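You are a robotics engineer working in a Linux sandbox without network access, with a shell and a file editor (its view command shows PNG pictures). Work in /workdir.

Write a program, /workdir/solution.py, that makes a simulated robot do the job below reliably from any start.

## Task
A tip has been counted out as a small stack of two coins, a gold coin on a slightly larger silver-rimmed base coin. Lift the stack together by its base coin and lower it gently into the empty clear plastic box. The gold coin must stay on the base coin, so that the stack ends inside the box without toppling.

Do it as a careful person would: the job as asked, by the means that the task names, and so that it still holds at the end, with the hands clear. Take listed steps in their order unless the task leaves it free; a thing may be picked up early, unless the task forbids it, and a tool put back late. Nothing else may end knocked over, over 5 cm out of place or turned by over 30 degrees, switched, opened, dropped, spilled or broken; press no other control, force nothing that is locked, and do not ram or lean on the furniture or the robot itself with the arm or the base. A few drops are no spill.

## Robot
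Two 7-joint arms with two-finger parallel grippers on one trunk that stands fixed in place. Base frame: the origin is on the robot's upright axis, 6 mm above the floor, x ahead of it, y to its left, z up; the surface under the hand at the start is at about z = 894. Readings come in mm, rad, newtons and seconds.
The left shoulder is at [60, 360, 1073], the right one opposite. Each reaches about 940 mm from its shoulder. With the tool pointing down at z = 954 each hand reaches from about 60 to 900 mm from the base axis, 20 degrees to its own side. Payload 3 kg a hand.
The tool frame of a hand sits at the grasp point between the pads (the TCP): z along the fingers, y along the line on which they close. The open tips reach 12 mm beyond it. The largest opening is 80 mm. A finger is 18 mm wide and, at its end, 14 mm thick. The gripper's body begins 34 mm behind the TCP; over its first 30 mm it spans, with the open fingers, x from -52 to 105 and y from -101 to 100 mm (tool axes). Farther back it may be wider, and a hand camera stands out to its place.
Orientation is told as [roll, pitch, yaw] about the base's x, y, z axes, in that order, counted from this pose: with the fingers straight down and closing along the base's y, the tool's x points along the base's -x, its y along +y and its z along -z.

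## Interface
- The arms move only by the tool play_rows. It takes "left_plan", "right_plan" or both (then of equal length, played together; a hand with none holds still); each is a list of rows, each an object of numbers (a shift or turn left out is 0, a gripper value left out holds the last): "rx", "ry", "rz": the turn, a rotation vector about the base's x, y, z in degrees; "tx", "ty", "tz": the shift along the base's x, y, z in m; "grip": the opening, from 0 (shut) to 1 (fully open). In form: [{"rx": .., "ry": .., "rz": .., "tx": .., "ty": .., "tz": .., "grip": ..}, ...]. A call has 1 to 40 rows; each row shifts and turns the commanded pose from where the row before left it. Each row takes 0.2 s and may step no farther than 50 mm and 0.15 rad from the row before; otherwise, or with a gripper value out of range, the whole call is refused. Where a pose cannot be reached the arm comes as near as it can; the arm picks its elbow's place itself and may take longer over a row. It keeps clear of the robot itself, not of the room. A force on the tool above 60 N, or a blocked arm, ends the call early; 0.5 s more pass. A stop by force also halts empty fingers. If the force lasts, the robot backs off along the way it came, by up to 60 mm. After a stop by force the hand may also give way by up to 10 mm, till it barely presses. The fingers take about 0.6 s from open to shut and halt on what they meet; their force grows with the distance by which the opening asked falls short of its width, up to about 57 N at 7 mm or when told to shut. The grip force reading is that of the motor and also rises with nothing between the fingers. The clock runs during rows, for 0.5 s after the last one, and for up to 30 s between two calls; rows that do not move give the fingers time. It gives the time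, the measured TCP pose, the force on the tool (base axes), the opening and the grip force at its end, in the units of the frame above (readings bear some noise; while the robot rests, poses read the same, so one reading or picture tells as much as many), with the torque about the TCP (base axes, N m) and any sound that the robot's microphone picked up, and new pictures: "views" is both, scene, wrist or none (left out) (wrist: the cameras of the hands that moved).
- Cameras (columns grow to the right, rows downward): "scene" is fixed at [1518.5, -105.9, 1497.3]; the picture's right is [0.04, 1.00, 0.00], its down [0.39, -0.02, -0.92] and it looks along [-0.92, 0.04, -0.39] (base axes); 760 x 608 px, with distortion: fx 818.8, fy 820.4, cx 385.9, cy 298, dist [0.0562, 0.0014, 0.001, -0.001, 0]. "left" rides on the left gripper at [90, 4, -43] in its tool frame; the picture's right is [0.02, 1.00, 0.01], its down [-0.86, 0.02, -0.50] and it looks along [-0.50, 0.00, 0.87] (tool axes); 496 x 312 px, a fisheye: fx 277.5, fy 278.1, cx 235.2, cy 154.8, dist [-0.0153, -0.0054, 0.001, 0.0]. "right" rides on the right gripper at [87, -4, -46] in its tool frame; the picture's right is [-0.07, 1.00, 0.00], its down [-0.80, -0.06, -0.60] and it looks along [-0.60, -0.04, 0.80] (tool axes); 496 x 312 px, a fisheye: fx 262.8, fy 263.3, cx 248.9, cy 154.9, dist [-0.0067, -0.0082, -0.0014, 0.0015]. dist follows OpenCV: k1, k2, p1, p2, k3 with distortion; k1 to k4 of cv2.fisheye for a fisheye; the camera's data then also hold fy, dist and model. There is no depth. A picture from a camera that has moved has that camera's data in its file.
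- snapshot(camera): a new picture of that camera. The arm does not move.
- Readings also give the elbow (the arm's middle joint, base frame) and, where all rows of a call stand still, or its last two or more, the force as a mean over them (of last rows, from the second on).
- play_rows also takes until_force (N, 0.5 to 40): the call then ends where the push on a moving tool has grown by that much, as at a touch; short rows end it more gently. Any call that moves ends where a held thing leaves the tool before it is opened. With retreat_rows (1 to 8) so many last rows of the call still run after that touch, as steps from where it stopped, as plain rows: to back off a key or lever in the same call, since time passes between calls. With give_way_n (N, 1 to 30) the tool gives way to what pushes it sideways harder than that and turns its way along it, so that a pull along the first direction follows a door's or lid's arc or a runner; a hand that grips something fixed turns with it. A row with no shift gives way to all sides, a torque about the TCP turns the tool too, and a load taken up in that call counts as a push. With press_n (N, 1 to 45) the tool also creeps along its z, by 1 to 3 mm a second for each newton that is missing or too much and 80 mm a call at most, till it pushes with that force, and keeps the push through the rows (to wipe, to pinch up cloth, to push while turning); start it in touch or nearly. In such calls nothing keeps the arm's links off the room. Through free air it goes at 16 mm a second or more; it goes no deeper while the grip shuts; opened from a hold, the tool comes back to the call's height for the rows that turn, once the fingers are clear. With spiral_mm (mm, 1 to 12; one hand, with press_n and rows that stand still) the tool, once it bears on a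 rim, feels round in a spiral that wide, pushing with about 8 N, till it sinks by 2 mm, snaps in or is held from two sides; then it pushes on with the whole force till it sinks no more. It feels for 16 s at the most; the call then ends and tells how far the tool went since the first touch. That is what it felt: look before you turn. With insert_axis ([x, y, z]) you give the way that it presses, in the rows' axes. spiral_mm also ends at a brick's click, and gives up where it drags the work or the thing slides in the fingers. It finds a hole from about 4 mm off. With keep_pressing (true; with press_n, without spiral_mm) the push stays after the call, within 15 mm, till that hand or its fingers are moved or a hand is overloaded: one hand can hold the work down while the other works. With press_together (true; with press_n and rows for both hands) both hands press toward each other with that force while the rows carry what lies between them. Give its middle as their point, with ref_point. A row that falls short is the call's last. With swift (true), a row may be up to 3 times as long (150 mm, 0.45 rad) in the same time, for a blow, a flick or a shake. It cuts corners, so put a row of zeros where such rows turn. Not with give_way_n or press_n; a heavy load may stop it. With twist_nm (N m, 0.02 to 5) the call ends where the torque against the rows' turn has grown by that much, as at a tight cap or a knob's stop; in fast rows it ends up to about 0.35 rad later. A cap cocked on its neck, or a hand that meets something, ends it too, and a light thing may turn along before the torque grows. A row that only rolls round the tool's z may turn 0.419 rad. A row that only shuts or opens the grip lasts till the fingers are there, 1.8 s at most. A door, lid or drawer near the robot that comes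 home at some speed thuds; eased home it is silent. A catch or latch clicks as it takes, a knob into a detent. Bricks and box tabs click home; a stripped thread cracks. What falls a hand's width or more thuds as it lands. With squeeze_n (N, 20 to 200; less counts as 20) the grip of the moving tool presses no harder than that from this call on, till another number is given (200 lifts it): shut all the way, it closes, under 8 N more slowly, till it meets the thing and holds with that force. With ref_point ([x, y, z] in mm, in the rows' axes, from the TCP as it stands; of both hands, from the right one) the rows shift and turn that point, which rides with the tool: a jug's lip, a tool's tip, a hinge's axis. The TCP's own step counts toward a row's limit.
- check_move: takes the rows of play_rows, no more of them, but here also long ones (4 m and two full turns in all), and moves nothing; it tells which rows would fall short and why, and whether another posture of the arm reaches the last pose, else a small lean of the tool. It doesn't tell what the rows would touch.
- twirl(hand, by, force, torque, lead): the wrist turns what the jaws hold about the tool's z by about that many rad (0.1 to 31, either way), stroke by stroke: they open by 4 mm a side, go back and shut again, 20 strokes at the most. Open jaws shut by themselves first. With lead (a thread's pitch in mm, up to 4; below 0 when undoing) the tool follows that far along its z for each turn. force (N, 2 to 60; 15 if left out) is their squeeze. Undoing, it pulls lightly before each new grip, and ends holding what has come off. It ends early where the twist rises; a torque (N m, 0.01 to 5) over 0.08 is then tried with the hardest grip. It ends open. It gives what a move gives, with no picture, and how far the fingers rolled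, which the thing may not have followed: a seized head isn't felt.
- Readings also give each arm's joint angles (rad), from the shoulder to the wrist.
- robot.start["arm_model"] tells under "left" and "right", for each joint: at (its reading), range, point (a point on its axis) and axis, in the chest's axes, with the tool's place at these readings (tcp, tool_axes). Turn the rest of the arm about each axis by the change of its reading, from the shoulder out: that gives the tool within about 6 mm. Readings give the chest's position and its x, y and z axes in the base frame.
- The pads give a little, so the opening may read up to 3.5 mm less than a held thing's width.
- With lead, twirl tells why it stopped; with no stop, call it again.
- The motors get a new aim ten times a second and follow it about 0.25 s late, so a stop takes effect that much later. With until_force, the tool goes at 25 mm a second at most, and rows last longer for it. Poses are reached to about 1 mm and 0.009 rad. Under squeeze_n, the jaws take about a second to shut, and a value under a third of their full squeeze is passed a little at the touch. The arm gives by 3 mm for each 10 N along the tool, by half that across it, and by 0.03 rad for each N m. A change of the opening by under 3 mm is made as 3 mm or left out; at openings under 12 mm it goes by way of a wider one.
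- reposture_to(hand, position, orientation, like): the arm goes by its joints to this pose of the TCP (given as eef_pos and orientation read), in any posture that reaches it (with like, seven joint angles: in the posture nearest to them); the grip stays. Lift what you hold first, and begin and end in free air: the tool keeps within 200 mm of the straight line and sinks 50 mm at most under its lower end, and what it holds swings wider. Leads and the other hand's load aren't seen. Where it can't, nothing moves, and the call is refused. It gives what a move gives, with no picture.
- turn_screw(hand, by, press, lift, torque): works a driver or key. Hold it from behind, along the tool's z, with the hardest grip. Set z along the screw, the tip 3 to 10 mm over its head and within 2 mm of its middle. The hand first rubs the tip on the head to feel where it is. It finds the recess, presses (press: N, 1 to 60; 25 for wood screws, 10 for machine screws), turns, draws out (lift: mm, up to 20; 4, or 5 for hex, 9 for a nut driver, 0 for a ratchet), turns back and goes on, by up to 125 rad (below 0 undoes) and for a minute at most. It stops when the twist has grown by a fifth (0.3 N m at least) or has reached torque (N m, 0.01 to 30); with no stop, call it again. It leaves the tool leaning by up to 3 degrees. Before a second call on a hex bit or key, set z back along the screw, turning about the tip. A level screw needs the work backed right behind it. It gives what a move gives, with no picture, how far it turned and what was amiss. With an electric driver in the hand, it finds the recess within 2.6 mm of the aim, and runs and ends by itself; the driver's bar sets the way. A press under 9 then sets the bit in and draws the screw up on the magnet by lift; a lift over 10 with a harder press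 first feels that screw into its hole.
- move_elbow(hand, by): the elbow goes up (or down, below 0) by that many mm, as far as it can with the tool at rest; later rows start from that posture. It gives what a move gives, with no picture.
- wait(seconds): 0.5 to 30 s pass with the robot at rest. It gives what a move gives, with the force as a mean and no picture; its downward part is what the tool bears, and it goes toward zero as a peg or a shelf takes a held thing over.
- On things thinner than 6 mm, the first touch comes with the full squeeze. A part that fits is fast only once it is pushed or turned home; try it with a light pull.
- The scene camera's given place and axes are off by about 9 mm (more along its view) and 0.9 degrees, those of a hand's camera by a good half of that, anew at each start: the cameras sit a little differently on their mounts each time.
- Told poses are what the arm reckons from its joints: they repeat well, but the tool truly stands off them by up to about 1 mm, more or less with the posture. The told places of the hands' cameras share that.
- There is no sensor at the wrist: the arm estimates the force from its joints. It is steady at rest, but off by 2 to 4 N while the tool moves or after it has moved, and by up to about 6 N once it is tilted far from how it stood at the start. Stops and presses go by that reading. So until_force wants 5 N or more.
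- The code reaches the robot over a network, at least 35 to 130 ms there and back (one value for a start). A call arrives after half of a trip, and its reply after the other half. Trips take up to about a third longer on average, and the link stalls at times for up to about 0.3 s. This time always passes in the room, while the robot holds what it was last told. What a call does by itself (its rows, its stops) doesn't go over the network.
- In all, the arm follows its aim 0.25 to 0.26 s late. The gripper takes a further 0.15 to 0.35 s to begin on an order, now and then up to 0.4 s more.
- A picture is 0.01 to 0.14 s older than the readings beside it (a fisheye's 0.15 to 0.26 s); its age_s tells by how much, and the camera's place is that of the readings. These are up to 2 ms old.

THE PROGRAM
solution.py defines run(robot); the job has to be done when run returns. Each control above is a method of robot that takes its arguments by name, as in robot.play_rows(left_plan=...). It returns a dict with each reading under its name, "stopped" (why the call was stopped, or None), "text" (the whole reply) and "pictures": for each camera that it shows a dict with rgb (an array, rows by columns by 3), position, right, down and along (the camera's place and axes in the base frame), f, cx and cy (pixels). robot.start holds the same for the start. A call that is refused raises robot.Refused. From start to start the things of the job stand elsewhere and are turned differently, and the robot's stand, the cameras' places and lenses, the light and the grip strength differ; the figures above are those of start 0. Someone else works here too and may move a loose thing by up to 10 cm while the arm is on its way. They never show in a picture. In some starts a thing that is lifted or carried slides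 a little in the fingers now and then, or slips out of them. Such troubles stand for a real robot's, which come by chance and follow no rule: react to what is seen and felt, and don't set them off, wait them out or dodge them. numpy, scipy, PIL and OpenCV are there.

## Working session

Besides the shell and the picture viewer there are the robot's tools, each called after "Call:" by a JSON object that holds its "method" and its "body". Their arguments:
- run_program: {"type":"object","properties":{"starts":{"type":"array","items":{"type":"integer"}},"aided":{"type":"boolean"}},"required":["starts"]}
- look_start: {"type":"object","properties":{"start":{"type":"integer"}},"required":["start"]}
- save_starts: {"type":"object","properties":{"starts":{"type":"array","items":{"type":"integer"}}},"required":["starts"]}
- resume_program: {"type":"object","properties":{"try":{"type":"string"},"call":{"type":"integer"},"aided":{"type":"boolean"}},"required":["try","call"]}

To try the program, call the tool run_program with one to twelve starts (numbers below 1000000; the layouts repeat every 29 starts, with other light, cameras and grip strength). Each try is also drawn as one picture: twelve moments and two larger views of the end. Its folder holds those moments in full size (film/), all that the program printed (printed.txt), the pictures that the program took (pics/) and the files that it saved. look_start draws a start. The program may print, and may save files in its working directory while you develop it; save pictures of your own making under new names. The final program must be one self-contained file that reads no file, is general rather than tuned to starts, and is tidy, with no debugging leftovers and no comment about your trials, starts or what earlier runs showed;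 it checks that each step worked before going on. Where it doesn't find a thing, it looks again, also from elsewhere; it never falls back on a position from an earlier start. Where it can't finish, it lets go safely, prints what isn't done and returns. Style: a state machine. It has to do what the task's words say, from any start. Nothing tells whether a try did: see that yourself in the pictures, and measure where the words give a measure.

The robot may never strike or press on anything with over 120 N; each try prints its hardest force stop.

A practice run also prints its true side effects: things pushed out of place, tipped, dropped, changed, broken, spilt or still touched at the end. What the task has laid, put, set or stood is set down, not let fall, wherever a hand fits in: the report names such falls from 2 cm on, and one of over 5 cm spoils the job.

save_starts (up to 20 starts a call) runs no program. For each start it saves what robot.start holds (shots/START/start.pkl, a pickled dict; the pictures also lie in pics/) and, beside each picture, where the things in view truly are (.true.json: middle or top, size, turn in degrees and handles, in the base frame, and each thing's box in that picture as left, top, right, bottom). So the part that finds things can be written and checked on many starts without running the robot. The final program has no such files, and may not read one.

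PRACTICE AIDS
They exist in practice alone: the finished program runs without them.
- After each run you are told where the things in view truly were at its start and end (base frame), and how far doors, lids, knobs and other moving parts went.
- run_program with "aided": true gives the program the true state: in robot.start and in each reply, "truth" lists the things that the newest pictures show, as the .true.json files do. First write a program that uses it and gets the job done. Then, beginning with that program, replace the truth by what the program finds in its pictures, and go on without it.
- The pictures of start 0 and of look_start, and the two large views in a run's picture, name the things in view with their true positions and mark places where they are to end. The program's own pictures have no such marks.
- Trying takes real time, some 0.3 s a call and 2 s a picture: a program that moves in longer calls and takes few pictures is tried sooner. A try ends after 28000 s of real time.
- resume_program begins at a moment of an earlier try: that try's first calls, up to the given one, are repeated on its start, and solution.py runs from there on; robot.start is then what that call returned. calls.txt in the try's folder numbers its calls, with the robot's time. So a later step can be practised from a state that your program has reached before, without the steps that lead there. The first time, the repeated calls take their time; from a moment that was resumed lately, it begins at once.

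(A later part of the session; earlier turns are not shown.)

Call:
{"method": "run_program", "body": {"starts": [122,123,124,125,126,127,128,129,130,131,132,133]}}

```text
start 122: the program ran to its end; ended at 79 s after 30 calls; force stops 0; side effects: none; picture: runs/024_start122/film.png
truly, at the start (base frame, mm): two euro coin middle [640.0, 45.0, 912.0], turned -92.0 degrees; note box middle [585.0, -132.0, 949.0], turned -160.0 degrees; fifty cent coin middle [640.0, 45.0, 915.0], turned -92.0 degrees; receipt pad middle [640.0, 45.0, 908.0], turned -92.0 degrees; pay out key middle [802.0, 66.0, 939.0], slid to -0.0 (shut 0.0, open 2.0); ok key middle [801.0, 14.0, 939.0], slid to -0.0 (shut 0.0, open 2.0); plus five key middle [840.0, 65.0, 939.0], slid to -0.0 (shut 0.0, open 2.0); desk pad middle [723.0, 478.0, 907.0], turned -92.0 degrees; plus key middle [771.0, -274.0, 925.0], slid to -0.0 (shut 0.0, open 2.0); plus ten key middle [839.0, 13.0, 939.0], slid to -0.0 (shut 0.0, open 2.0); equals key middle [774.0, -246.0, 925.0], slid to -0.0 (shut 0.0, open 2.0); mug middle [582.0, 571.0, 950.0], turned 127.0 degrees; minus key middle [797.0, -276.0, 925.0], slid to -0.0 (shut 0.0, open 2.0); comma key middle [777.0, -218.0, 925.0], slid to -0.0 (shut 0.0, open 2.0); ten euro banknote middle [793.0, -359.0, 910.0], its own corners [[729.0, -392.0, 909.0], [856.0, -393.0, 909.0], [856.0, -326.0, 909.0], [730.0, -325.0, 909.0]], 100% lying open; three key middle [800.0, -248.0, 925.0], slid to -0.0 (shut 0.0, open 2.0)
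truly, at the end (base frame, mm): two euro coin middle [584.0, -132.0, 909.0], turned -126.0 degrees; note box middle [585.0, -132.0, 949.0], turned -160.0 degrees; fifty cent coin middle [584.0, -132.0, 912.0], turned -126.0 degrees; player card middle [788.0, -107.0, 953.0], turned -94.0 degrees; zero key middle [780.0, -190.0, 925.0], slid to -0.0 (shut 0.0, open 2.0); receipt pad middle [640.0, 45.0, 908.0], turned -92.0 degrees; comma key middle [777.0, -218.0, 925.0], slid to -0.0 (shut 0.0, open 2.0); player card middle [824.0, -109.0, 953.0], turned -94.0 degrees; equals key middle [774.0, -246.0, 925.0], slid to -0.0 (shut 0.0, open 2.0); one key middle [805.0, -193.0, 925.0], slid to -0.0 (shut 0.0, open 2.0); plus key middle [771.0, -274.0, 925.0], slid to -0.0 (shut 0.0, open 2.0); two key middle [803.0, -220.0, 925.0], slid to -0.0 (shut 0.0, open 2.0); three key middle [800.0, -248.0, 925.0], slid to -0.0 (shut 0.0, open 2.0); ok key middle [801.0, 14.0, 939.0], slid to -0.0 (shut 0.0, open 2.0); four key middle [831.0, -195.0, 925.0], slid to -0.0 (shut 0.0, open 2.0); player card middle [860.0, -112.0, 953.0], turned -94.0 degrees
truly, parts that move: pay out key slides from 0 (shut) to 2 (open) mm: -0 at the start, -0 to -0 on the way, -0 at the end; ok key slides from 0 (shut) to 2 (open) mm: -0 at the start, -0 to -0 on the way, -0 at the end; plus five key slides from 0 (shut) to 2 (open) mm: -0 at the start, -0 to -0 on the way, -0 at the end; plus key slides from 0 (shut) to 2 (open) mm: -0 at the start, -0 to -0 on the way, -0 at the end; plus ten key slides from 0 (shut) to 2 (open) mm: -0 at the start, -0 to -0 on the way, -0 at the end; equals key slides from 0 (shut) to 2 (open) mm: -0 at the start, -0 to -0 on the way, -0 at the end; minus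 key slides from 0 (shut) to 2 (open) mm: -0 at the start, -0 to -0 on the way, -0 at the end; comma key slides from 0 (shut) to 2 (open) mm: -0 at the start, -0 to -0 on the way, -0 at the end
Done: the coins lie stacked in the box.
SgbAGUCHLRgbF

start 123: the program ran to its end; ended at 79 s after 30 calls; force stops 0; side effects: none; picture: runs/024_start123/film.png
truly, at the start (base frame, mm): two euro coin middle [628.0, 135.0, 910.0], turned -87.0 degrees; note box middle [675.0, 9.0, 947.0], turned 101.0 degrees; fifty cent coin middle [628.0, 135.0, 912.0], turned -87.0 degrees; receipt pad middle [628.0, 135.0, 906.0], turned -87.0 degrees; pay out key middle [788.0, 171.0, 936.0], slid to -0.0 (shut 0.0, open 2.0); ok key middle [791.0, 119.0, 936.0], slid to -0.0 (shut 0.0, open 2.0); plus five key middle [826.0, 173.0, 936.0], slid to -0.0 (shut 0.0, open 2.0)
truly, at the end (base frame, mm): two euro coin middle [586.0, -33.0, 907.0], turned -57.0 degrees; note box middle [586.0, -31.0, 947.0], turned 101.0 degrees; fifty cent coin middle [585.0, -6.0, 907.0], turned -57.0 degrees; player card middle [781.0, 2.0, 951.0], turned -87.0 degrees; receipt pad middle [631.0, 130.0, 906.0], turned -86.0 degrees; zero key middle [775.0, -104.0, 922.0], slid to -0.0 (shut 0.0, open 2.0); player card middle [817.0, 4.0, 951.0], turned -87.0 degrees; comma key middle [777.0, -132.0, 922.0], slid to -0.0 (shut 0.0, open 2.0); one key middle [801.0, -103.0, 922.0], slid to -0.0 (shut 0.0, open 2.0); equals key middle [778.0, -160.0, 922.0], slid to -0.0 (shut 0.0, open 2.0); two key middle [803.0, -131.0, 922.0], slid to -0.0 (shut 0.0, open 2.0); ok key middle [791.0, 119.0, 936.0], slid to -0.0 (shut 0.0, open 2.0); player card middle [853.0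, 6.0, 951.0], turned -87.0 degrees; plus key middle [780.0, -188.0, 922.0], slid to -0.0 (shut 0.0, open 2.0); four key middle [827.0, -101.0, 922.0], slid to -0.0 (shut 0.0, open 2.0); three key middle [804.0, -159.0, 922.0], slid to -0.0 (shut 0.0, open 2.0)
truly, parts that move: pay out key slides from 0 (shut) to 2 (open) mm: -0 at the start, -0 to -0 on the way, -0 at the end; ok key slides from 0 (shut) to 2 (open) mm: -0 at the start, -0 to -0 on the way, -0 at the end; plus five key slides from 0 (shut) to 2 (open) mm: -0 at the start, -0 to -0 on the way, -0 at the end; plus ten key slides from 0 (shut) to 2 (open) mm: -0 at the start, -0 to -0 on the way, -0 at the end; zero key slides from 0 (shut) to 2 (open) mm: -0 at the start, -0 to -0 on the way, -0 at the end; one key slides from 0 (shut) to 2 (open) mm: -0 at the start, -0 to -0 on the way, -0 at the end; comma key slides from 0 (shut) to 2 (open) mm: -0 at the start, -0 to -0 on the way, -0 at the end; two key slides from 0 (shut) to 2 (open) mm: -0 at the start, -0 to -0 on the way, -0 at the end
Not done: the coins are not seen stacked in the box; the gold coin lies in it, but not on the base coin.
SgbAGUCHLRgbF[give_up]

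start 124: the program ran to its end; ended at 79 s after 30 calls; force stops 0; side effects: none; picture: runs/024_start124/film.png
truly, at the start (base frame, mm): two euro coin middle [649.0, -11.0, 910.0], turned -96.0 degrees; note box middle [548.0, -184.0, 947.0], turned 99.0 degrees; fifty cent coin middle [649.0, -11.0, 912.0], turned -96.0 degrees; receipt pad middle [649.0, -11.0, 906.0], turned -96.0 degrees; pay out key middle [813.0, -2.0, 936.0], slid to -0.0 (shut 0.0, open 2.0); plus key middle [748.0, -355.0, 922.0], slid to -0.0 (shut 0.0, open 2.0); equals key middle [751.0, -327.0, 922.0], slid to -0.0 (shut 0.0, open 2.0); comma key middle [753.0, -299.0, 922.0], slid to -0.0 (shut 0.0, open 2.0); ok key middle [808.0, -54.0, 936.0], slid to -0.0 (shut 0.0, open 2.0); player card middle [746.0, -180.0, 950.0], turned -93.0 degrees; zero key middle [756.0, -272.0, 922.0], slid to -0.0 (shut 0.0, open 2.0); minus key middle [774.0, -358.0, 922.0], slid to -0.0 (shut 0.0, open 2.0); three key middle [776.0, -330.0, 922.0], slid to -0.0 (shut 0.0, open 2.0); two key middle [779.0, -302.0, 922.0], slid to -0.0 (shut 0.0, open 2.0); plus five key middle [851.0, -6.0, 936.0], slid to -0.0 (shut 0.0, open 2.0); one key middle [782.0, -274.0, 922.0], slid to -0.0 (shut 0.0, open 2.0)
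truly, at the end (base frame, mm): two euro coin middle [549.0, -183.0, 907.0], turned -132.0 degrees; note box middle [548.0, -184.0, 947.0], turned 99.0 degrees; fifty cent coin middle [549.0, -183.0, 909.0], turned -132.0 degrees; player card middle [746.0, -180.0, 950.0], turned -93.0 degrees; player card middle [782.0, -181.0, 950.0], turned -93.0 degrees; receipt pad middle [649.0, -17.0, 906.0], turned -96.0 degrees; zero key middle [756.0, -272.0, 922.0], slid to -0.0 (shut 0.0, open 2.0); comma key middle [753.0, -299.0, 922.0], slid to -0.0 (shut 0.0, open 2.0); player card middle [818.0, -183.0, 950.0], turned -93.0 degrees; equals key middle [751.0, -327.0, 922.0], slid to -0.0 (shut 0.0, open 2.0); one key middle [782.0, -274.0, 922.0], slid to -0.0 (shut 0.0, open 2.0); two key middle [779.0, -302.0, 922.0], slid to -0.0 (shut 0.0, open 2.0); plus key middle [748.0, -355.0, 922.0], slid to -0.0 (shut 0.0, open 2.0); three key middle [776.0, -330.0, 922.0], slid to -0.0 (shut 0.0, open 2.0); card rack middle [816.0, -183.0, 916.0], turned -93.0 degrees; four key middle [808.0, -277.0, 922.0], slid to -0.0 (shut 0.0, open 2.0)
truly, parts that move: pay out key slides from 0 (shut) to 2 (open) mm: -0 at the start, -0 to -0 on the way, -0 at the end; plus key slides from 0 (shut) to 2 (open) mm: -0 at the start, -0 to -0 on the way, -0 at the end; equals key slides from 0 (shut) to 2 (open) mm: -0 at the start, -0 to -0 on the way, -0 at the end; comma key slides from 0 (shut) to 2 (open) mm: -0 at the start, -0 to -0 on the way, -0 at the end; ok key slides from 0 (shut) to 2 (open) mm: -0 at the start, -0 to -0 on the way, -0 at the end; zero key slides from 0 (shut) to 2 (open) mm: -0 at the start, -0 to -0 on the way, -0 at the end; minus key slides from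 0 (shut) to 2 (open) mm: -0 at the start, -0 to -0 on the way, -0 at the end; three key slides from 0 (shut) to 2 (open) mm: -0 at the start, -0 to -0 on the way, -0 at the end
Done: the coins lie stacked in the box.
SgbAGUCHLRgbF

start 125: the program ran to its end; ended at 87 s after 32 calls; force stops 0; side effects: none; picture: runs/024_start125/film.png
truly, at the start (base frame, mm): two euro coin middle [672.0, 174.0, 914.0], turned -85.0 degrees; note box middle [672.0, 11.0, 951.0], turned -69.0 degrees; plus key middle [835.0, -144.0, 926.0], slid to -0.0 (shut 0.0, open 2.0); equals key middle [832.0, -116.0, 926.0], slid to -0.0 (shut 0.0, open 2.0); comma key middle [830.0, -89.0, 926.0], slid to -0.0 (shut 0.0, open 2.0); minus key middle [861.0, -142.0, 926.0], slid to -0.0 (shut 0.0, open 2.0); three key middle [858.0, -114.0, 927.0], slid to -0.0 (shut 0.0, open 2.0); ten euro banknote middle [873.0, -208.0, 912.0], its own corners [[814.0, -249.0, 911.0], [940.0, -234.0, 911.0], [932.0, -167.0, 911.0], [806.0, -182.0, 911.0]], 100% lying open; zero key middle [827.0, -61.0, 926.0], slid to -0.0 (shut 0.0, open 2.0); fifty cent coin middle [672.0, 174.0, 916.0], turned -85.0 degrees; two key middle [856.0, -86.0, 926.0], slid to -0.0 (shut 0.0, open 2.0); receipt pad middle [672.0, 174.0, 910.0], turned -85.0 degrees; times key middle [887.0, -140.0, 926.0], slid to -0.0 (shut 0.0, open 2.0); six key middle [884.0, -112.0, 926.0], slid to -0.0 (shut 0.0, open 2.0); one key middle [853.0, -58.0, 926.0], slid to -0.0 (shut 0.0, open 2.0); five key middle [881.0, -84.0, 926.0], slid to -0.0 (shut 0.0, open 2.0)
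truly, at the end (base frame, mm): two euro coin middle [672.0, 11.0, 911.0], turned -77.0 degrees; note box middle [672.0, 11.0, 951.0], turned -68.0 degrees; fifty cent coin middle [672.0, 11.0, 913.0], turned -77.0 degrees; player card middle [841.0, 61.0, 955.0], turned -83.0 degrees; zero key middle [827.0, -61.0, 926.0], slid to -0.0 (shut 0.0, open 2.0); player card middle [876.0, 66.0, 955.0], turned -83.0 degrees; receipt pad middle [672.0, 174.0, 910.0], turned -85.0 degrees; comma key middle [830.0, -89.0, 926.0], slid to -0.0 (shut 0.0, open 2.0); one key middle [853.0, -58.0, 926.0], slid to -0.0 (shut 0.0, open 2.0); equals key middle [832.0, -116.0, 926.0], slid to -0.0 (shut 0.0, open 2.0); two key middle [856.0, -86.0, 926.0], slid to -0.0 (shut 0.0, open 2.0); ok key middle [836.0, 163.0, 940.0], slid to -0.0 (shut 0.0, open 2.0); four key middle [879.0, -56.0, 926.0], slid to -0.0 (shut 0.0, open 2.0); player card middle [912.0, 70.0, 955.0], turned -83.0 degrees; three key middle [858.0, -114.0, 927.0], slid to -0.0 (shut 0.0, open 2.0); plus key middle [835.0, -144.0, 926.0], slid to -0.0 (shut 0.0, open 2.0)
truly, parts that move: plus key slides from 0 (shut) to 2 (open) mm: -0 at the start, -0 to -0 on the way, -0 at the end; equals key slides from 0 (shut) to 2 (open) mm: -0 at the start, -0 to -0 on the way, -0 at the end; comma key slides from 0 (shut) to 2 (open) mm: -0 at the start, -0 to -0 on the way, -0 at the end; minus key slides from 0 (shut) to 2 (open) mm: -0 at the start, -0 to -0 on the way, -0 at the end; three key slides from 0 (shut) to 2 (open) mm: -0 at the start, -0 to -0 on the way, -0 at the end; zero key slides from 0 (shut) to 2 (open) mm: -0 at the start, -0 to -0 on the way, -0 at the end; two key slides from 0 (shut)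 to 2 (open) mm: -0 at the start, -0 to -0 on the way, -0 at the end; times key slides from 0 (shut) to 2 (open) mm: -0 at the start, -0 to -0 on the way, -0 at the end
Done: the coins lie stacked in the box.
SgbAGUCHLRgbF

start 126: the program ran to its end; ended at 78 s after 30 calls; force stops 0; side effects: none; picture: runs/024_start126/film.png
truly, at the start (base frame, mm): two euro coin middle [651.0, 82.0, 903.0], turned -94.0 degrees; note box middle [526.0, -155.0, 940.0], turned -58.0 degrees; fifty cent coin middle [651.0, 82.0, 905.0], turned -94.0 degrees; receipt pad middle [651.0, 82.0, 899.0], turned -94.0 degrees; pay out key middle [814.0, 96.0, 929.0], slid to -0.0 (shut 0.0, open 2.0); plus key middle [753.0, -249.0, 915.0], slid to -0.0 (shut 0.0, open 2.0); equals key middle [754.0, -221.0, 915.0], slid to -0.0 (shut 0.0, open 2.0); ok key middle [811.0, 44.0, 929.0], slid to -0.0 (shut 0.0, open 2.0); comma key middle [755.0, -193.0, 915.0], slid to -0.0 (shut 0.0, open 2.0); minus key middle [779.0, -250.0, 915.0], slid to -0.0 (shut 0.0, open 2.0); three key middle [780.0, -222.0, 915.0], slid to -0.0 (shut 0.0, open 2.0); player card middle [768.0, -70.0, 943.0], turned -95.0 degrees; zero key middle [757.0, -165.0, 915.0], slid to -0.0 (shut 0.0, open 2.0); plus five key middle [852.0, 93.0, 929.0], slid to -0.0 (shut 0.0, open 2.0); two key middle [781.0, -194.0, 915.0], slid to -0.0 (shut 0.0, open 2.0); times key middle [805.0, -251.0, 915.0], slid to -0.0 (shut 0.0, open 2.0)
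truly, at the end (base frame, mm): two euro coin middle [522.0, -157.0, 900.0], turned -106.0 degrees; note box middle [526.0, -154.0, 940.0], turned -58.0 degrees; fifty cent coin middle [522.0, -157.0, 902.0], turned -106.0 degrees; zero key middle [757.0, -165.0, 915.0], slid to -0.0 (shut 0.0, open 2.0); comma key middle [755.0, -193.0, 915.0], slid to -0.0 (shut 0.0, open 2.0); player card middle [768.0, -70.0, 943.0], turned -95.0 degrees; equals key middle [754.0, -221.0, 915.0], slid to -0.0 (shut 0.0, open 2.0); plus key middle [753.0, -249.0, 915.0], slid to -0.0 (shut 0.0, open 2.0); one key middle [782.0, -166.0, 915.0], slid to -0.0 (shut 0.0, open 2.0); two key middle [781.0, -194.0, 915.0], slid to -0.0 (shut 0.0, open 2.0); three key middle [780.0, -222.0, 915.0], slid to -0.0 (shut 0.0, open 2.0); player card middle [804.0, -73.0, 943.0], turned -95.0 degrees; minus key middle [779.0, -250.0, 915.0], slid to -0.0 (shut 0.0, open 2.0); receipt pad middle [651.0, 80.0, 899.0], turned -94.0 degrees; four key middle [808.0, -167.0, 915.0], slid to -0.0 (shut 0.0, open 2.0); five key middle [807.0, -195.0, 915.0], slid to -0.0 (shut 0.0, open 2.0)
truly, parts that move: pay out key slides from 0 (shut) to 2 (open) mm: -0 at the start, -0 to -0 on the way, -0 at the end; plus key slides from 0 (shut) to 2 (open) mm: -0 at the start, -0 to -0 on the way, -0 at the end; equals key slides from 0 (shut) to 2 (open) mm: -0 at the start, -0 to -0 on the way, -0 at the end; ok key slides from 0 (shut) to 2 (open) mm: -0 at the start, -0 to -0 on the way, -0 at the end; comma key slides from 0 (shut) to 2 (open) mm: -0 at the start, -0 to -0 on the way, -0 at the end; minus key slides from 0 (shut) to 2 (open) mm: -0 at the start, -0 to -0 on the way, -0 at the end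; three key slides from 0 (shut) to 2 (open) mm: -0 at the start, -0 to -0 on the way, -0 at the end; zero key slides from 0 (shut) to 2 (open) mm: -0 at the start, -0 to -0 on the way, -0 at the end
Done: the coins lie stacked in the box.
SgbAGUCHLRgbF

start 127: the program ran to its end; ended at 86 s after 31 calls; force stops 0; side effects: none; picture: runs/024_start127/film.png
truly, at the start (base frame, mm): two euro coin middle [636.0, 23.0, 906.0], turned -94.0 degrees; note box middle [516.0, -180.0, 943.0], turned -95.0 degrees; fifty cent coin middle [636.0, 23.0, 908.0], turned -94.0 degrees; receipt pad middle [636.0, 23.0, 902.0], turned -94.0 degrees; plus key middle [752.0, -303.0, 918.0], slid to -0.0 (shut 0.0, open 2.0); equals key middle [752.0, -275.0, 918.0], slid to -0.0 (shut 0.0, open 2.0); comma key middle [753.0, -247.0, 918.0], slid to -0.0 (shut 0.0, open 2.0); minus key middle [778.0, -303.0, 918.0], slid to -0.0 (shut 0.0, open 2.0); ten euro banknote middle [775.0, -386.0, 903.0], its own corners [[710.0, -417.0, 903.0], [837.0, -422.0, 903.0], [840.0, -355.0, 903.0], [713.0, -350.0, 903.0]], 100% lying open; three key middle [778.0, -275.0, 918.0], slid to -0.0 (shut 0.0, open 2.0); zero key middle [753.0, -219.0, 918.0], slid to -0.0 (shut 0.0, open 2.0); two key middle [779.0, -247.0, 918.0], slid to -0.0 (shut 0.0, open 2.0); times key middle [804.0, -304.0, 918.0], slid to -0.0 (shut 0.0, open 2.0); six key middle [804.0, -276.0, 918.0], slid to -0.0 (shut 0.0, open 2.0); one key middle [779.0, -219.0, 918.0], slid to -0.0 (shut 0.0, open 2.0)
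truly, at the end (base frame, mm): two euro coin middle [516.0, -181.0, 903.0], turned -56.0 degrees; note box middle [516.0, -180.0, 943.0], turned -95.0 degrees; fifty cent coin middle [515.0, -181.0, 905.0], turned -57.0 degrees; player card middle [755.0, -107.0, 946.0], turned -99.0 degrees; zero key middle [753.0, -219.0, 918.0], slid to -0.0 (shut 0.0, open 2.0); comma key middle [753.0, -247.0, 918.0], slid to -0.0 (shut 0.0, open 2.0); receipt pad middle [636.0, 25.0, 902.0], turned -94.0 degrees; equals key middle [752.0, -275.0, 918.0], slid to -0.0 (shut 0.0, open 2.0); player card middle [790.0, -113.0, 946.0], turned -99.0 degrees; plus key middle [752.0, -303.0, 918.0], slid to -0.0 (shut 0.0, open 2.0); one key middle [779.0, -219.0, 918.0], slid to -0.0 (shut 0.0, open 2.0); two key middle [779.0, -247.0, 918.0], slid to -0.0 (shut 0.0, open 2.0); three key middle [778.0, -275.0, 918.0], slid to -0.0 (shut 0.0, open 2.0); minus key middle [778.0, -303.0, 918.0], slid to -0.0 (shut 0.0, open 2.0); four key middle [805.0, -220.0, 918.0], slid to -0.0 (shut 0.0, open 2.0); five key middle [805.0, -248.0, 918.0], slid to -0.0 (shut 0.0, open 2.0)
truly, parts that move: plus key slides from 0 (shut) to 2 (open) mm: -0 at the start, -0 to -0 on the way, -0 at the end; equals key slides from 0 (shut) to 2 (open) mm: -0 at the start, -0 to -0 on the way, -0 at the end; comma key slides from 0 (shut) to 2 (open) mm: -0 at the start, -0 to -0 on the way, -0 at the end; minus key slides from 0 (shut) to 2 (open) mm: -0 at the start, -0 to -0 on the way, -0 at the end; three key slides from 0 (shut) to 2 (open) mm: -0 at the start, -0 to -0 on the way, -0 at the end; zero key slides from 0 (shut) to 2 (open) mm: -0 at the start, -0 to -0 on the way, -0 at the end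; two key slides from 0 (shut) to 2 (open) mm: -0 at the start, -0 to -0 on the way, -0 at the end; times key slides from 0 (shut) to 2 (open) mm: -0 at the start, -0 to -0 on the way, -0 at the end
Done: the coins lie stacked in the box.
SgbAGUCHLRgbF

start 128: the program ran to its end; ended at 81 s after 30 calls; force stops 0; side effects: none; picture: runs/024_start128/film.png
truly, at the start (base frame, mm): two euro coin middle [665.0, -17.0, 914.0], turned -96.0 degrees; note box middle [570.0, -257.0, 951.0], turned -4.0 degrees; fifty cent coin middle [665.0, -17.0, 916.0], turned -96.0 degrees; receipt pad middle [665.0, -17.0, 910.0], turned -96.0 degrees
truly, at the end (base frame, mm): two euro coin middle [571.0, -258.0, 911.0], turned -56.0 degrees; note box middle [571.0, -257.0, 951.0], turned -4.0 degrees; fifty cent coin middle [571.0, -258.0, 913.0], turned -54.0 degrees; zero key middle [770.0, -278.0, 926.0], slid to -0.0 (shut 0.0, open 2.0); comma key middle [767.0, -306.0, 926.0], slid to -0.0 (shut 0.0, open 2.0); equals key middle [764.0, -334.0, 926.0], slid to -0.0 (shut 0.0, open 2.0); player card middle [794.0, -174.0, 954.0], turned -96.0 degrees; plus key middle [761.0, -361.0, 926.0], slid to -0.0 (shut 0.0, open 2.0); one key middle [796.0, -281.0, 926.0], slid to -0.0 (shut 0.0, open 2.0); two key middle [793.0, -309.0, 926.0], slid to -0.0 (shut 0.0, open 2.0); three key middle [790.0, -336.0, 926.0], slid to -0.0 (shut 0.0, open 2.0); minus key middle [787.0, -364.0, 926.0], slid to -0.0 (shut 0.0, open 2.0); player card middle [829.0, -178.0, 954.0], turned -96.0 degrees; four key middle [822.0, -284.0, 926.0], slid to -0.0 (shut 0.0, open 2.0); five key middle [819.0, -311.0, 926.0], slid to -0.0 (shut 0.0, open 2.0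); six key middle [816.0, -339.0, 926.0], slid to -0.0 (shut 0.0, open 2.0)
truly, parts that move: pay out key slides from 0 (shut) to 2 (open) mm: -0 at the start, -0 to -0 on the way, -0 at the end; ok key slides from 0 (shut) to 2 (open) mm: -0 at the start, -0 to -0 on the way, -0 at the end; plus five key slides from 0 (shut) to 2 (open) mm: -0 at the start, -0 to -0 on the way, -0 at the end; plus ten key slides from 0 (shut) to 2 (open) mm: -0 at the start, -0 to -0 on the way, -0 at the end; zero key slides from 0 (shut) to 2 (open) mm: -0 at the start, -0 to -0 on the way, -0 at the end; one key slides from 0 (shut) to 2 (open) mm: -0 at the start, -0 to -0 on the way, -0 at the end; comma key slides from 0 (shut) to 2 (open) mm: -0 at the start, -0 to -0 on the way, -0 at the end; equals key slides from 0 (shut) to 2 (open) mm: -0 at the start, -0 to -0 on the way, -0 at the end
Done: the coins lie stacked in the box.
SgbAGUCHLRgbF

start 129: the program ran to its end; ended at 115 s after 43 calls; force stops 0; side effects: none; picture: runs/024_start129/film.png
truly, at the start (base frame, mm): two euro coin middle [697.0, 161.0, 912.0], turned -83.0 degrees; note box middle [722.0, -22.0, 949.0], turned -136.0 degrees; fifty cent coin middle [697.0, 161.0, 914.0], turned -83.0 degrees; receipt pad middle [697.0, 161.0, 908.0], turned -83.0 degrees
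truly, at the end (base frame, mm): two euro coin middle [722.0, -23.0, 909.0], turned -74.0 degrees; note box middle [722.0, -23.0, 949.0], turned -136.0 degrees; fifty cent coin middle [708.0, -35.0, 910.0], turned -73.0 degrees; player card middle [836.0, 41.0, 952.0], turned -91.0 degrees; player card middle [872.0, 40.0, 952.0], turned -91.0 degrees; zero key middle [858.0, -70.0, 924.0], slid to -0.0 (shut 0.0, open 2.0); receipt pad middle [695.0, 154.0, 908.0], turned -84.0 degrees; one key middle [884.0, -67.0, 924.0], slid to -0.0 (shut 0.0, open 2.0); player card middle [908.0, 39.0, 952.0], turned -91.0 degrees; equals key middle [864.0, -126.0, 924.0], slid to -0.0 (shut 0.0, open 2.0); plus key middle [867.0, -154.0, 924.0], slid to -0.0 (shut 0.0, open 2.0); four key middle [909.0, -64.0, 924.0], slid to -0.0 (shut 0.0, open 2.0); ok key middle [861.0, 154.0, 938.0], slid to -0.0 (shut 0.0, open 2.0); card rack middle [906.0, 39.0, 918.0], turned -91.0 degrees; five key middle [913.0, -92.0, 924.0], slid to -0.0 (shut 0.0, open 2.0); player card middle [944.0, 38.0, 952.0], turned -91.0 degrees
truly, parts that move: ok key slides from 0 (shut) to 2 (open) mm: -0 at the start, -0 to -0 on the way, -0 at the end; pay out key slides from 0 (shut) to 2 (open) mm: -0 at the start, -0 to -0 on the way, -0 at the end; plus ten key slides from 0 (shut) to 2 (open) mm: -0 at the start, -0 to -0 on the way, -0 at the end; plus five key slides from 0 (shut) to 2 (open) mm: -0 at the start, -0 to -0 on the way, -0 at the end; zero key slides from 0 (shut) to 2 (open) mm: -0 at the start, -0 to -0 on the way, -0 at the end; one key slides from 0 (shut) to 2 (open) mm: -0 at the start, -0 to -0 on the way, -0 at the end; comma key slides from 0 (shut) to 2 (open) mm: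 -0 at the start, -0 to -0 on the way, -0 at the end; equals key slides from 0 (shut) to 2 (open) mm: -0 at the start, -0 to -0 on the way, -0 at the end
Not done: the coins are not seen stacked in the box; the gold coin can't be found.
SgbAGUCHLRg[give_up]

start 130: the program ran to its end; ended at 81 s after 30 calls; force stops 0; side effects: none; picture: runs/024_start130/film.png
truly, at the start (base frame, mm): two euro coin middle [692.0, 72.0, 913.0], turned -93.0 degrees; note box middle [653.0, -226.0, 950.0], turned 142.0 degrees; fifty cent coin middle [692.0, 72.0, 916.0], turned -93.0 degrees; receipt pad middle [692.0, 72.0, 909.0], turned -93.0 degrees; pay out key middle [855.0, 90.0, 940.0], slid to -0.0 (shut 0.0, open 2.0); ok key middle [853.0, 38.0, 940.0], slid to -0.0 (shut 0.0, open 2.0); player card middle [789.0, -80.0, 954.0], turned -93.0 degrees; plus five key middle [893.0, 88.0, 940.0], slid to -0.0 (shut 0.0, open 2.0); plus ten key middle [891.0, 36.0, 940.0], slid to -0.0 (shut 0.0, open 2.0); player card middle [825.0, -82.0, 954.0], turned -93.0 degrees; player card middle [861.0, -84.0, 954.0], turned -93.0 degrees; card terminal middle [922.0, 60.0, 934.0], turned -93.0 degrees
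truly, at the end (base frame, mm): two euro coin middle [653.0, -226.0, 910.0], turned -87.0 degrees; note box middle [653.0, -226.0, 950.0], turned 142.0 degrees; fifty cent coin middle [653.0, -225.0, 913.0], turned -88.0 degrees; equals key middle [810.0, -239.0, 926.0], slid to -0.0 (shut 0.0, open 2.0); comma key middle [811.0, -211.0, 926.0], slid to -0.0 (shut 0.0, open 2.0); plus key middle [808.0, -267.0, 926.0], slid to -0.0 (shut 0.0, open 2.0); zero key middle [812.0, -183.0, 926.0], slid to -0.0 (shut 0.0, open 2.0); player card middle [789.0, -80.0, 954.0], turned -93.0 degrees; three key middle [836.0, -240.0, 926.0], slid to -0.0 (shut 0.0, open 2.0); two key middle [837.0, -212.0, 926.0], slid to -0.0 (shut 0.0, open 2.0); minus key middle [834.0, -268.0, 926.0], slid to -0.0 (shut 0.0, open 2.0); one key middle [838.0, -184.0, 926.0], slid to -0.0 (shut 0.0, open 2.0); player card middle [825.0, -82.0, 954.0], turned -93.0 degrees; six key middle [862.0, -241.0, 926.0], slid to -0.0 (shut 0.0, open 2.0); five key middle [863.0, -213.0, 926.0], slid to -0.0 (shut 0.0, open 2.0); times key middle [860.0, -269.0, 926.0], slid to -0.0 (shut 0.0, open 2.0)
truly, parts that move: pay out key slides from 0 (shut) to 2 (open) mm: -0 at the start, -0 to -0 on the way, -0 at the end; ok key slides from 0 (shut) to 2 (open) mm: -0 at the start, -0 to -0 on the way, -0 at the end; plus five key slides from 0 (shut) to 2 (open) mm: -0 at the start, -0 to -0 on the way, -0 at the end; plus ten key slides from 0 (shut) to 2 (open) mm: -0 at the start, -0 to -0 on the way, -0 at the end; zero key slides from 0 (shut) to 2 (open) mm: -0 at the start, -0 to -0 on the way, -0 at the end; comma key slides from 0 (shut) to 2 (open) mm: -0 at the start, -0 to -0 on the way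, -0 at the end; equals key slides from 0 (shut) to 2 (open) mm: -0 at the start, -0 to -0 on the way, -0 at the end; plus key slides from 0 (shut) to 2 (open) mm: -0 at the start, -0 to -0 on the way, -0 at the end
Done: the coins lie stacked in the box.
SgbAGUCHLRgbF

start 131: the program ran to its end; ended at 83 s after 31 calls; force stops 0; side effects: none; picture: runs/024_start131/film.png
truly, at the start (base frame, mm): two euro coin middle [622.0, 108.0, 916.0], turned -85.0 degrees; note box middle [595.0, -53.0, 953.0], turned 39.0 degrees; fifty cent coin middle [622.0, 108.0, 918.0], turned -85.0 degrees; receipt pad middle [622.0, 108.0, 912.0], turned -85.0 degrees; zero key middle [751.0, -130.0, 928.0], slid to -0.0 (shut 0.0, open 2.0); comma key middle [758.0, -157.0, 928.0], slid to -0.0 (shut 0.0, open 2.0); equals key middle [765.0, -184.0, 928.0], slid to -0.0 (shut 0.0, open 2.0)
truly, at the end (base frame, mm): two euro coin middle [594.0, -53.0, 913.0], turned -113.0 degrees; note box middle [594.0, -53.0, 953.0], turned 39.0 degrees; fifty cent coin middle [594.0, -53.0, 915.0], turned -114.0 degrees; zero key middle [751.0, -130.0, 928.0], slid to -0.0 (shut 0.0, open 2.0); player card middle [802.0, -3.0, 957.0], turned -94.0 degrees; receipt pad middle [622.0, 109.0, 912.0], turned -85.0 degrees; comma key middle [758.0, -157.0, 928.0], slid to -0.0 (shut 0.0, open 2.0); one key middle [777.0, -123.0, 928.0], slid to -0.0 (shut 0.0, open 2.0); two key middle [783.0, -151.0, 928.0], slid to -0.0 (shut 0.0, open 2.0); equals key middle [765.0, -184.0, 928.0], slid to -0.0 (shut 0.0, open 2.0); four key middle [802.0, -117.0, 928.0], slid to -0.0 (shut 0.0, open 2.0); player card middle [837.0, -6.0, 957.0], turned -94.0 degrees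; ok key middle [785.0, 95.0, 942.0], slid to -0.0 (shut 0.0, open 2.0); three key middle [790.0, -178.0, 928.0], slid to -0.0 (shut 0.0, open 2.0); five key middle [809.0, -144.0, 928.0], slid to -0.0 (shut 0.0, open 2.0); plus key middle [772.0, -211.0, 928.0], slid to -0.0 (shut 0.0, open 2.0)
truly, parts that move: zero key slides from 0 (shut) to 2 (open) mm: -0 at the start, -0 to -0 on the way, -0 at the end; comma key slides from 0 (shut) to 2 (open) mm: -0 at the start, -0 to -0 on the way, -0 at the end; equals key slides from 0 (shut) to 2 (open) mm: -0 at the start, -0 to -0 on the way, -0 at the end; ok key slides from 0 (shut) to 2 (open) mm: -0 at the start, -0 to -0 on the way, -0 at the end; pay out key slides from 0 (shut) to 2 (open) mm: -0 at the start, -0 to -0 on the way, -0 at the end; plus ten key slides from 0 (shut) to 2 (open) mm: -0 at the start, -0 to -0 on the way, -0 at the end; plus five key slides from 0 (shut) to 2 (open) mm: -0 at the start, -0 to -0 on the way, -0 at the end; one key slides from 0 (shut) to 2 (open) mm: -0 at the start, -0 to -0 on the way, -0 at the end
Done: the coins lie stacked in the box.
SgbAGUCHLRgbF

start 132: the program ran to its end; ended at 86 s after 31 calls; force stops 0; side effects: none; picture: runs/024_start132/film.png
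truly, at the start (base frame, mm): two euro coin middle [693.0, 49.0, 910.0], turned -89.0 degrees; note box middle [627.0, -187.0, 947.0], turned 107.0 degrees; fifty cent coin middle [693.0, 49.0, 913.0], turned -89.0 degrees; receipt pad middle [693.0, 49.0, 906.0], turned -89.0 degrees
truly, at the end (base frame, mm): two euro coin middle [628.0, -187.0, 907.0], turned -115.0 degrees; note box middle [627.0, -187.0, 947.0], turned 107.0 degrees; fifty cent coin middle [628.0, -187.0, 910.0], turned -115.0 degrees; player card middle [813.0, -90.0, 951.0], turned -90.0 degrees; comma key middle [831.0, -205.0, 923.0], slid to -0.0 (shut 0.0, open 2.0); zero key middle [832.0, -177.0, 923.0], slid to -0.0 (shut 0.0, open 2.0); equals key middle [830.0, -233.0, 923.0], slid to -0.0 (shut 0.0, open 2.0); plus key middle [828.0, -261.0, 923.0], slid to -0.0 (shut 0.0, open 2.0); player card middle [849.0, -90.0, 951.0], turned -90.0 degrees; two key middle [857.0, -206.0, 923.0], slid to -0.0 (shut 0.0, open 2.0); one key middle [858.0, -178.0, 923.0], slid to -0.0 (shut 0.0, open 2.0); three key middle [856.0, -234.0, 923.0], slid to -0.0 (shut 0.0, open 2.0); minus key middle [854.0, -262.0, 923.0], slid to -0.0 (shut 0.0, open 2.0); receipt pad middle [693.0, 42.0, 906.0], turned -88.0 degrees; player card middle [885.0, -90.0, 951.0], turned -90.0 degrees; five key middle [883.0, -207.0, 923.0], slid to -0.0 (shut 0.0, open 2.0)
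truly, parts that move: ok key slides from 0 (shut) to 2 (open) mm: -0 at the start, -0 to -0 on the way, -0 at the end; pay out key slides from 0 (shut) to 2 (open) mm: -0 at the start, -0 to -0 on the way, -0 at the end; plus ten key slides from 0 (shut) to 2 (open) mm: -0 at the start, -0 to -0 on the way, -0 at the end; plus five key slides from 0 (shut) to 2 (open) mm: -0 at the start, -0 to -0 on the way, -0 at the end; zero key slides from 0 (shut) to 2 (open) mm: -0 at the start, -0 to -0 on the way, -0 at the end; one key slides from 0 (shut) to 2 (open) mm: -0 at the start, -0 to -0 on the way, -0 at the end; comma key slides from 0 (shut) to 2 (open) mm: -0 at the start, -0 to -0 on the way, -0 at the end; equals key slides from 0 (shut) to 2 (open) mm: -0 at the start, -0 to -0 on the way, -0 at the end
Done: the coins lie stacked in the box.
SgbAGUCHLRgbF

start 133: the program ran to its end; ended at 86 s after 31 calls; force stops 0; side effects: none; picture: runs/024_start133/film.png
truly, at the start (base frame, mm): two euro coin middle [658.0, 150.0, 904.0], turned -85.0 degrees; note box middle [565.0, -155.0, 940.0], turned -83.0 degrees; fifty cent coin middle [658.0, 150.0, 906.0], turned -85.0 degrees; receipt pad middle [658.0, 150.0, 899.0], turned -85.0 degrees; player card middle [767.0, 18.0, 944.0], turned -90.0 degrees; pay out key middle [817.0, 190.0, 930.0], slid to -0.0 (shut 0.0, open 2.0); ok key middle [822.0, 138.0, 930.0], slid to -0.0 (shut 0.0, open 2.0); player card middle [803.0, 18.0, 944.0], turned -90.0 degrees; plus five key middle [855.0, 193.0, 930.0], slid to -0.0 (shut 0.0, open 2.0); plus ten key middle [860.0, 141.0, 930.0], slid to -0.0 (shut 0.0, open 2.0); player card middle [839.0, 18.0, 944.0], turned -90.0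 degrees
truly, at the end (base frame, mm): two euro coin middle [568.0, -155.0, 901.0], turned -122.0 degrees; note box middle [562.0, -156.0, 940.0], turned -84.0 degrees; fifty cent coin middle [565.0, -156.0, 903.0], turned -121.0 degrees; equals key middle [795.0, -142.0, 916.0], slid to -0.0 (shut 0.0, open 2.0); comma key middle [793.0, -114.0, 916.0], slid to -0.0 (shut 0.0, open 2.0); plus key middle [796.0, -169.0, 916.0], slid to -0.0 (shut 0.0, open 2.0); zero key middle [791.0, -86.0, 916.0], slid to -0.0 (shut 0.0, open 2.0); player card middle [767.0, 18.0, 944.0], turned -90.0 degrees; three key middle [820.0, -140.0, 916.0], slid to -0.0 (shut 0.0, open 2.0); two key middle [819.0, -112.0, 916.0], slid to -0.0 (shut 0.0, open 2.0); minus key middle [822.0, -168.0, 916.0], slid to -0.0 (shut 0.0, open 2.0); one key middle [817.0, -84.0, 916.0], slid to -0.0 (shut 0.0, open 2.0); player card middle [803.0, 18.0, 944.0], turned -90.0 degrees; times key middle [848.0, -166.0, 916.0], slid to -0.0 (shut 0.0, open 2.0); four key middle [843.0, -82.0, 916.0], slid to -0.0 (shut 0.0, open 2.0); calculator middle [855.0, -123.0, 905.0], turned -86.0 degrees
truly, parts that move: pay out key slides from 0 (shut) to 2 (open) mm: -0 at the start, -0 to -0 on the way, -0 at the end; ok key slides from 0 (shut) to 2 (open) mm: -0 at the start, -0 to -0 on the way, -0 at the end; plus five key slides from 0 (shut) to 2 (open) mm: -0 at the start, -0 to -0 on the way, -0 at the end; plus ten key slides from 0 (shut) to 2 (open) mm: -0 at the start, -0 to -0 on the way, -0 at the end; zero key slides from 0 (shut) to 2 (open) mm: -0 at the start, -0 to -0 on the way, -0 at the end; equals key slides from 0 (shut) to 2 (open) mm: -0 at the start, -0 to -0 on the way, -0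 at the end; plus key slides from 0 (shut) to 2 (open) mm: -0 at the start, -0 to -0 on the way, -0 at the end; comma key slides from 0 (shut) to 2 (open) mm: -0 at the start, -0 to -0 on the way, -0 at the end
Done: the coins lie stacked in the box.
SgbAGUCHLRgbF
```

```bash
cd /workdir && ls && ls runs | tail -20 && wc -l sol.py && cat src/a_head.py src/f_hand.py
```

```text
build.sh
collect.py
data.py
dev.sh
dropbody.py
drops.py
drops2.py
droptest.py
ed.py
exp_deep.py
exp_drop.py
exp_hold.py
exp_in.py
expbase.py
harness.py
holds.py
inj.py
lg.py
lib0.py
mont.py
mounts.pkl
pics
pv.py
replay.py
runs
shots
smoke.py
sol.py
solution.py
src
src_corner
src_v13
src_v14
start0
t_box.py
t_box2.py
t_coin.py
t_over.py
t_pad.py
t_sep.py
t_v.py
tl.py
tr.py
trc.py
v
022_start118
022_start119
022_start120
022_start121
023_start118
023_start119
023_start120
023_start121
024_start122
024_start123
024_start124
024_start125
024_start126
024_start127
024_start128
024_start129
024_start130
024_start131
024_start132
024_start133
1203 sol.py
"""Lift a stack of two coins by its base coin and lower it into the clear box.

The hand camera finds the coins and the box; its mount is calibrated on the coins on the way.
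The fingertips feel for the surface under the stack, so that they close on the base coin.
They then go into the box along its diagonal until the hand meets the rim, and open there.

Lengths are in mm and angles in rad, in the robot's base frame.
"""
from collections import Counter, deque
from dataclasses import dataclass
from enum import Enum, auto
from functools import cached_property

import cv2
import numpy as np
from scipy import ndimage
from scipy.optimize import least_squares
from scipy.spatial.transform import Rotation

# The things of the job.
GOLD_RADIUS, GOLD_THICK = 12.1, 2.4
BASE_RADIUS, BASE_THICK = 12.9, 2.2
CORE_RADIUS = 9.2                   # the yellow middle of the base coin
STACK_TOP = 10.5                    # of the stack on its pad, over the counter
BOX_HALF, BOX_HEIGHT, BOX_WALL = 45.0, 88.0, 2.0
SLOT_HALF, SILL_HEIGHT = 20.0, 12.0
ROUGH_COUNTER_Z = 900.0             # until it has been measured

# The robot.
SHOULDERS = {"left": np.array([60.0, 360.0, 1073.0]), "right": np.array([60.0, -360.0, 1073.0])}
TIP = 12.0                          # the fingertips, under the TCP
PALM = 34.0                         # the hand's body, over the TCP
BODY_PARTS = (((0, 0), (32, 104)), ((0, 0), (52, 18)), ((-70, 0), (55, 30)))  # middles, half sizes
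FINGER_CORNERS = np.array([[10, 41], [10, -41], [-10, 41], [-10, -41]])
FIRM_GRIP, LIGHT_GRIP = 55.0, 20.0  # N
GIVE, GIVE_PER_NEWTON = 1.0, 0.018  # by which the opening reads under a held coin's width

# Heights of the TCP over the counter.
SURVEY_HEIGHT = 230.0
TRAVEL_HEIGHT = 135.0
CARRY_HEIGHT = BOX_HEIGHT + TIP + 12.0


# --------------------------------------------------------------------- the arms

class Slipped(Exception):
    """A coin has left the fingers."""


class Blocked(Exception):
    """The hand did not get where it was sent."""


class Load(Enum):
    NOTHING = auto()
    GOLD = auto()
    STACK = auto()


class Hand:
    """One arm, with its tool pointing straight down, and its camera."""

    MOUNT_SPREAD = np.array([6, 6, 6, 0.012, 0.012, 0.012])
    PAUSE = [{"tx": 0.0}] * 2

    def __init__(self, robot, side):
        self.robot, self.side, self.reply = robot, side, robot.start
        self.shoulder = SHOULDERS[side]
        self.load = Load.NOTHING
        self.mount = np.zeros(6)        # shared by all views of this camera
        self.calibrated = False

    def reading(self, name):
        return np.array(self.reply[f"{self.side}_{name}"], float)

    @property
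    def xy(self):
        return self.reading("eef_pos")[:2]

    @property
    def z(self):
        return self.reading("eef_pos")[2]

    @property
    def yaw(self):
        return self.reading("orientation")[2]

    def spare_reach(self, xy, z):
        """How much farther than this place the arm reaches."""
        arm, wrist_out, wrist_up = 706, 88, 210
        reach = np.sqrt(arm ** 2 - (z + wrist_up - self.shoulder[2]) ** 2) + wrist_out
        return reach - length(xy - self.shoulder[:2])

    def within_reach(self, xy, z):
        outward = (xy - self.shoulder[:2]) / length(xy - self.shoulder[:2])
        return xy + outward * min(self.spare_reach(xy, z) - 15, 0)

    def can_turn(self, xy, yaw):
        """Whether the last joint has the range for this turn at this place."""
        model = self.robot.start["arm_model"][self.side]
        low, high = model["range"][-1]
        joint = np.sign(model["axis"][-1][2]) * (yaw - bearing(xy - self.shoulder[:2]))
        return (low + 0.2 < joint) & (joint < high - 0.2)

    def felt_load(self):
        """What the opening says is between the shut fingers."""
        force = self.reading("grip_force")
        radius = (self.reading("grip_width") + GIVE + GIVE_PER_NEWTON * force) / 2
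        if force < 5 or not GOLD_RADIUS - 1 < radius < BASE_RADIUS + 1:
            return Load.NOTHING
        return Load.STACK if radius > GOLD_RADIUS + 0.23 else Load.GOLD

    def play(self, rows, **options):
        for first in range(0, len(rows), 40):
            plan = {f"{self.side}_plan": rows[first:first + 40]}
            self.reply = self.robot.play_rows(**plan, **options)
            if self.load not in (Load.NOTHING, self.felt_load()):
                self.load = self.felt_load()
                raise Slipped
            if self.reply["stopped"]:
                return

    def rows_through(self, legs):
        """Rows for straight legs (xy, z, yaw, mm a row), which start, bend and end softly."""
        steps, here = [], np.r_[self.xy, self.z, self.yaw]
        for xy, z, yaw, stride in legs:
            change, here = np.r_[xy, z, yaw] - here, np.r_[xy, z, yaw]
            count = int(max(length(change[:3]) / stride, abs(change[3]) / 0.14)) + 1
            steps += [np.r_[change[:3] / 1000, np.degrees(change[3])] / count] * count
        steps = ndimage.convolve1d(np.pad(steps, ((1, 1), (0, 0))), [0.25, 0.5, 0.25], axis=0)
        rows = [dict(zip(("tx", "ty", "tz", "rz"), step)) for step in steps.tolist()]
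        lean = np.degrees(turned(self.reading("orientation")[:2], self.yaw))
        rows[0]["rx"], rows[0]["ry"] = (-lean).tolist()
        return rows

    def move(self, xy, z, yaw, above=0.0, stride=40, views="none"):
        """Move through free air, first straight up if the hand is lower than `above`."""
        rise = [(self.xy, above, self.yaw, min(stride, 33))] if self.z < above - 3 else []
        settle = self.PAUSE[:1] if views != "none" else []
        self.play(self.rows_through(rise + [(xy, z, yaw, stride)]) + settle, views=views)
        if length(at_height(xy, z) - self.reading("eef_pos")) > 6 or abs(yaw - self.yaw) > 0.06:
            raise Blocked

    def sink_to(self, xy, z):
        """Go down through what should be free air. A real obstacle stops a second try too."""
        for stride in (5, 2):
            self.play(self.rows_through([(xy, z, self.yaw, stride)]), until_force=6)
            if not self.reply["stopped"]:
                return
        raise Blocked

    def touch_down(self, xy, z, doubt):
        """Go down over xy, creeping at last, to a touch that is due within `doubt` of z.

        The force reading can feign a touch, so an early one counts only if it repeats.
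        """
        last_stop = np.inf
        for _ in range(5):
            legs = [(xy, min(self.z, z + doubt), self.yaw, 5), (xy, z - doubt - 5, self.yaw, 1)]
            self.play(self.rows_through(legs), until_force=5)
            repeated, last_stop = last_stop - self.z < 0.8, self.z
            if not self.reply["stopped"] or (repeated and self.z > z + doubt + 5):
                break
            if repeated or (self.load is not Load.NOTHING and self.z < z + 1.5):
                return
        raise Blocked

    def look(self, kind=View):
        if self.reply is self.robot.start or not self.reply.get("pictures"):
            self.play(self.PAUSE, views="wrist")
        return kind(self.reply["pictures"][self.side], self.mount)

    def shut(self, force):
        self.play([{"grip": 0.0}] + self.PAUSE, squeeze_n=force)
        self.load = self.felt_load()

    def open(self, width):
        self.load = Load.NOTHING
        self.play(self.PAUSE + [{"grip": width / 80}] + self.PAUSE, squeeze_n=LIGHT_GRIP)

    def park(self):
        place = self.shoulder + (320, self.shoulder[1] / 3, 180)
        self.move(place[:2], place[2], 0.0)

    def locate(self, sightings, z, z_spread=8.0):
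        """The coin that these sightings agree on, or None. Corrects the camera's mount."""
        prior = self.mount if self.calibrated else np.zeros(6)
        spread = self.MOUNT_SPREAD * (0.03 if self.calibrated else 1)
        place, mount, misfit = triangulate(sightings, z, z_spread, prior, spread)
        if misfit > 1.5 or abs(place[2] - z) > 25 or length(mount / self.MOUNT_SPREAD) > 5:
            return None
        self.mount[:] = mount
        return Coin(place, sightings)
```

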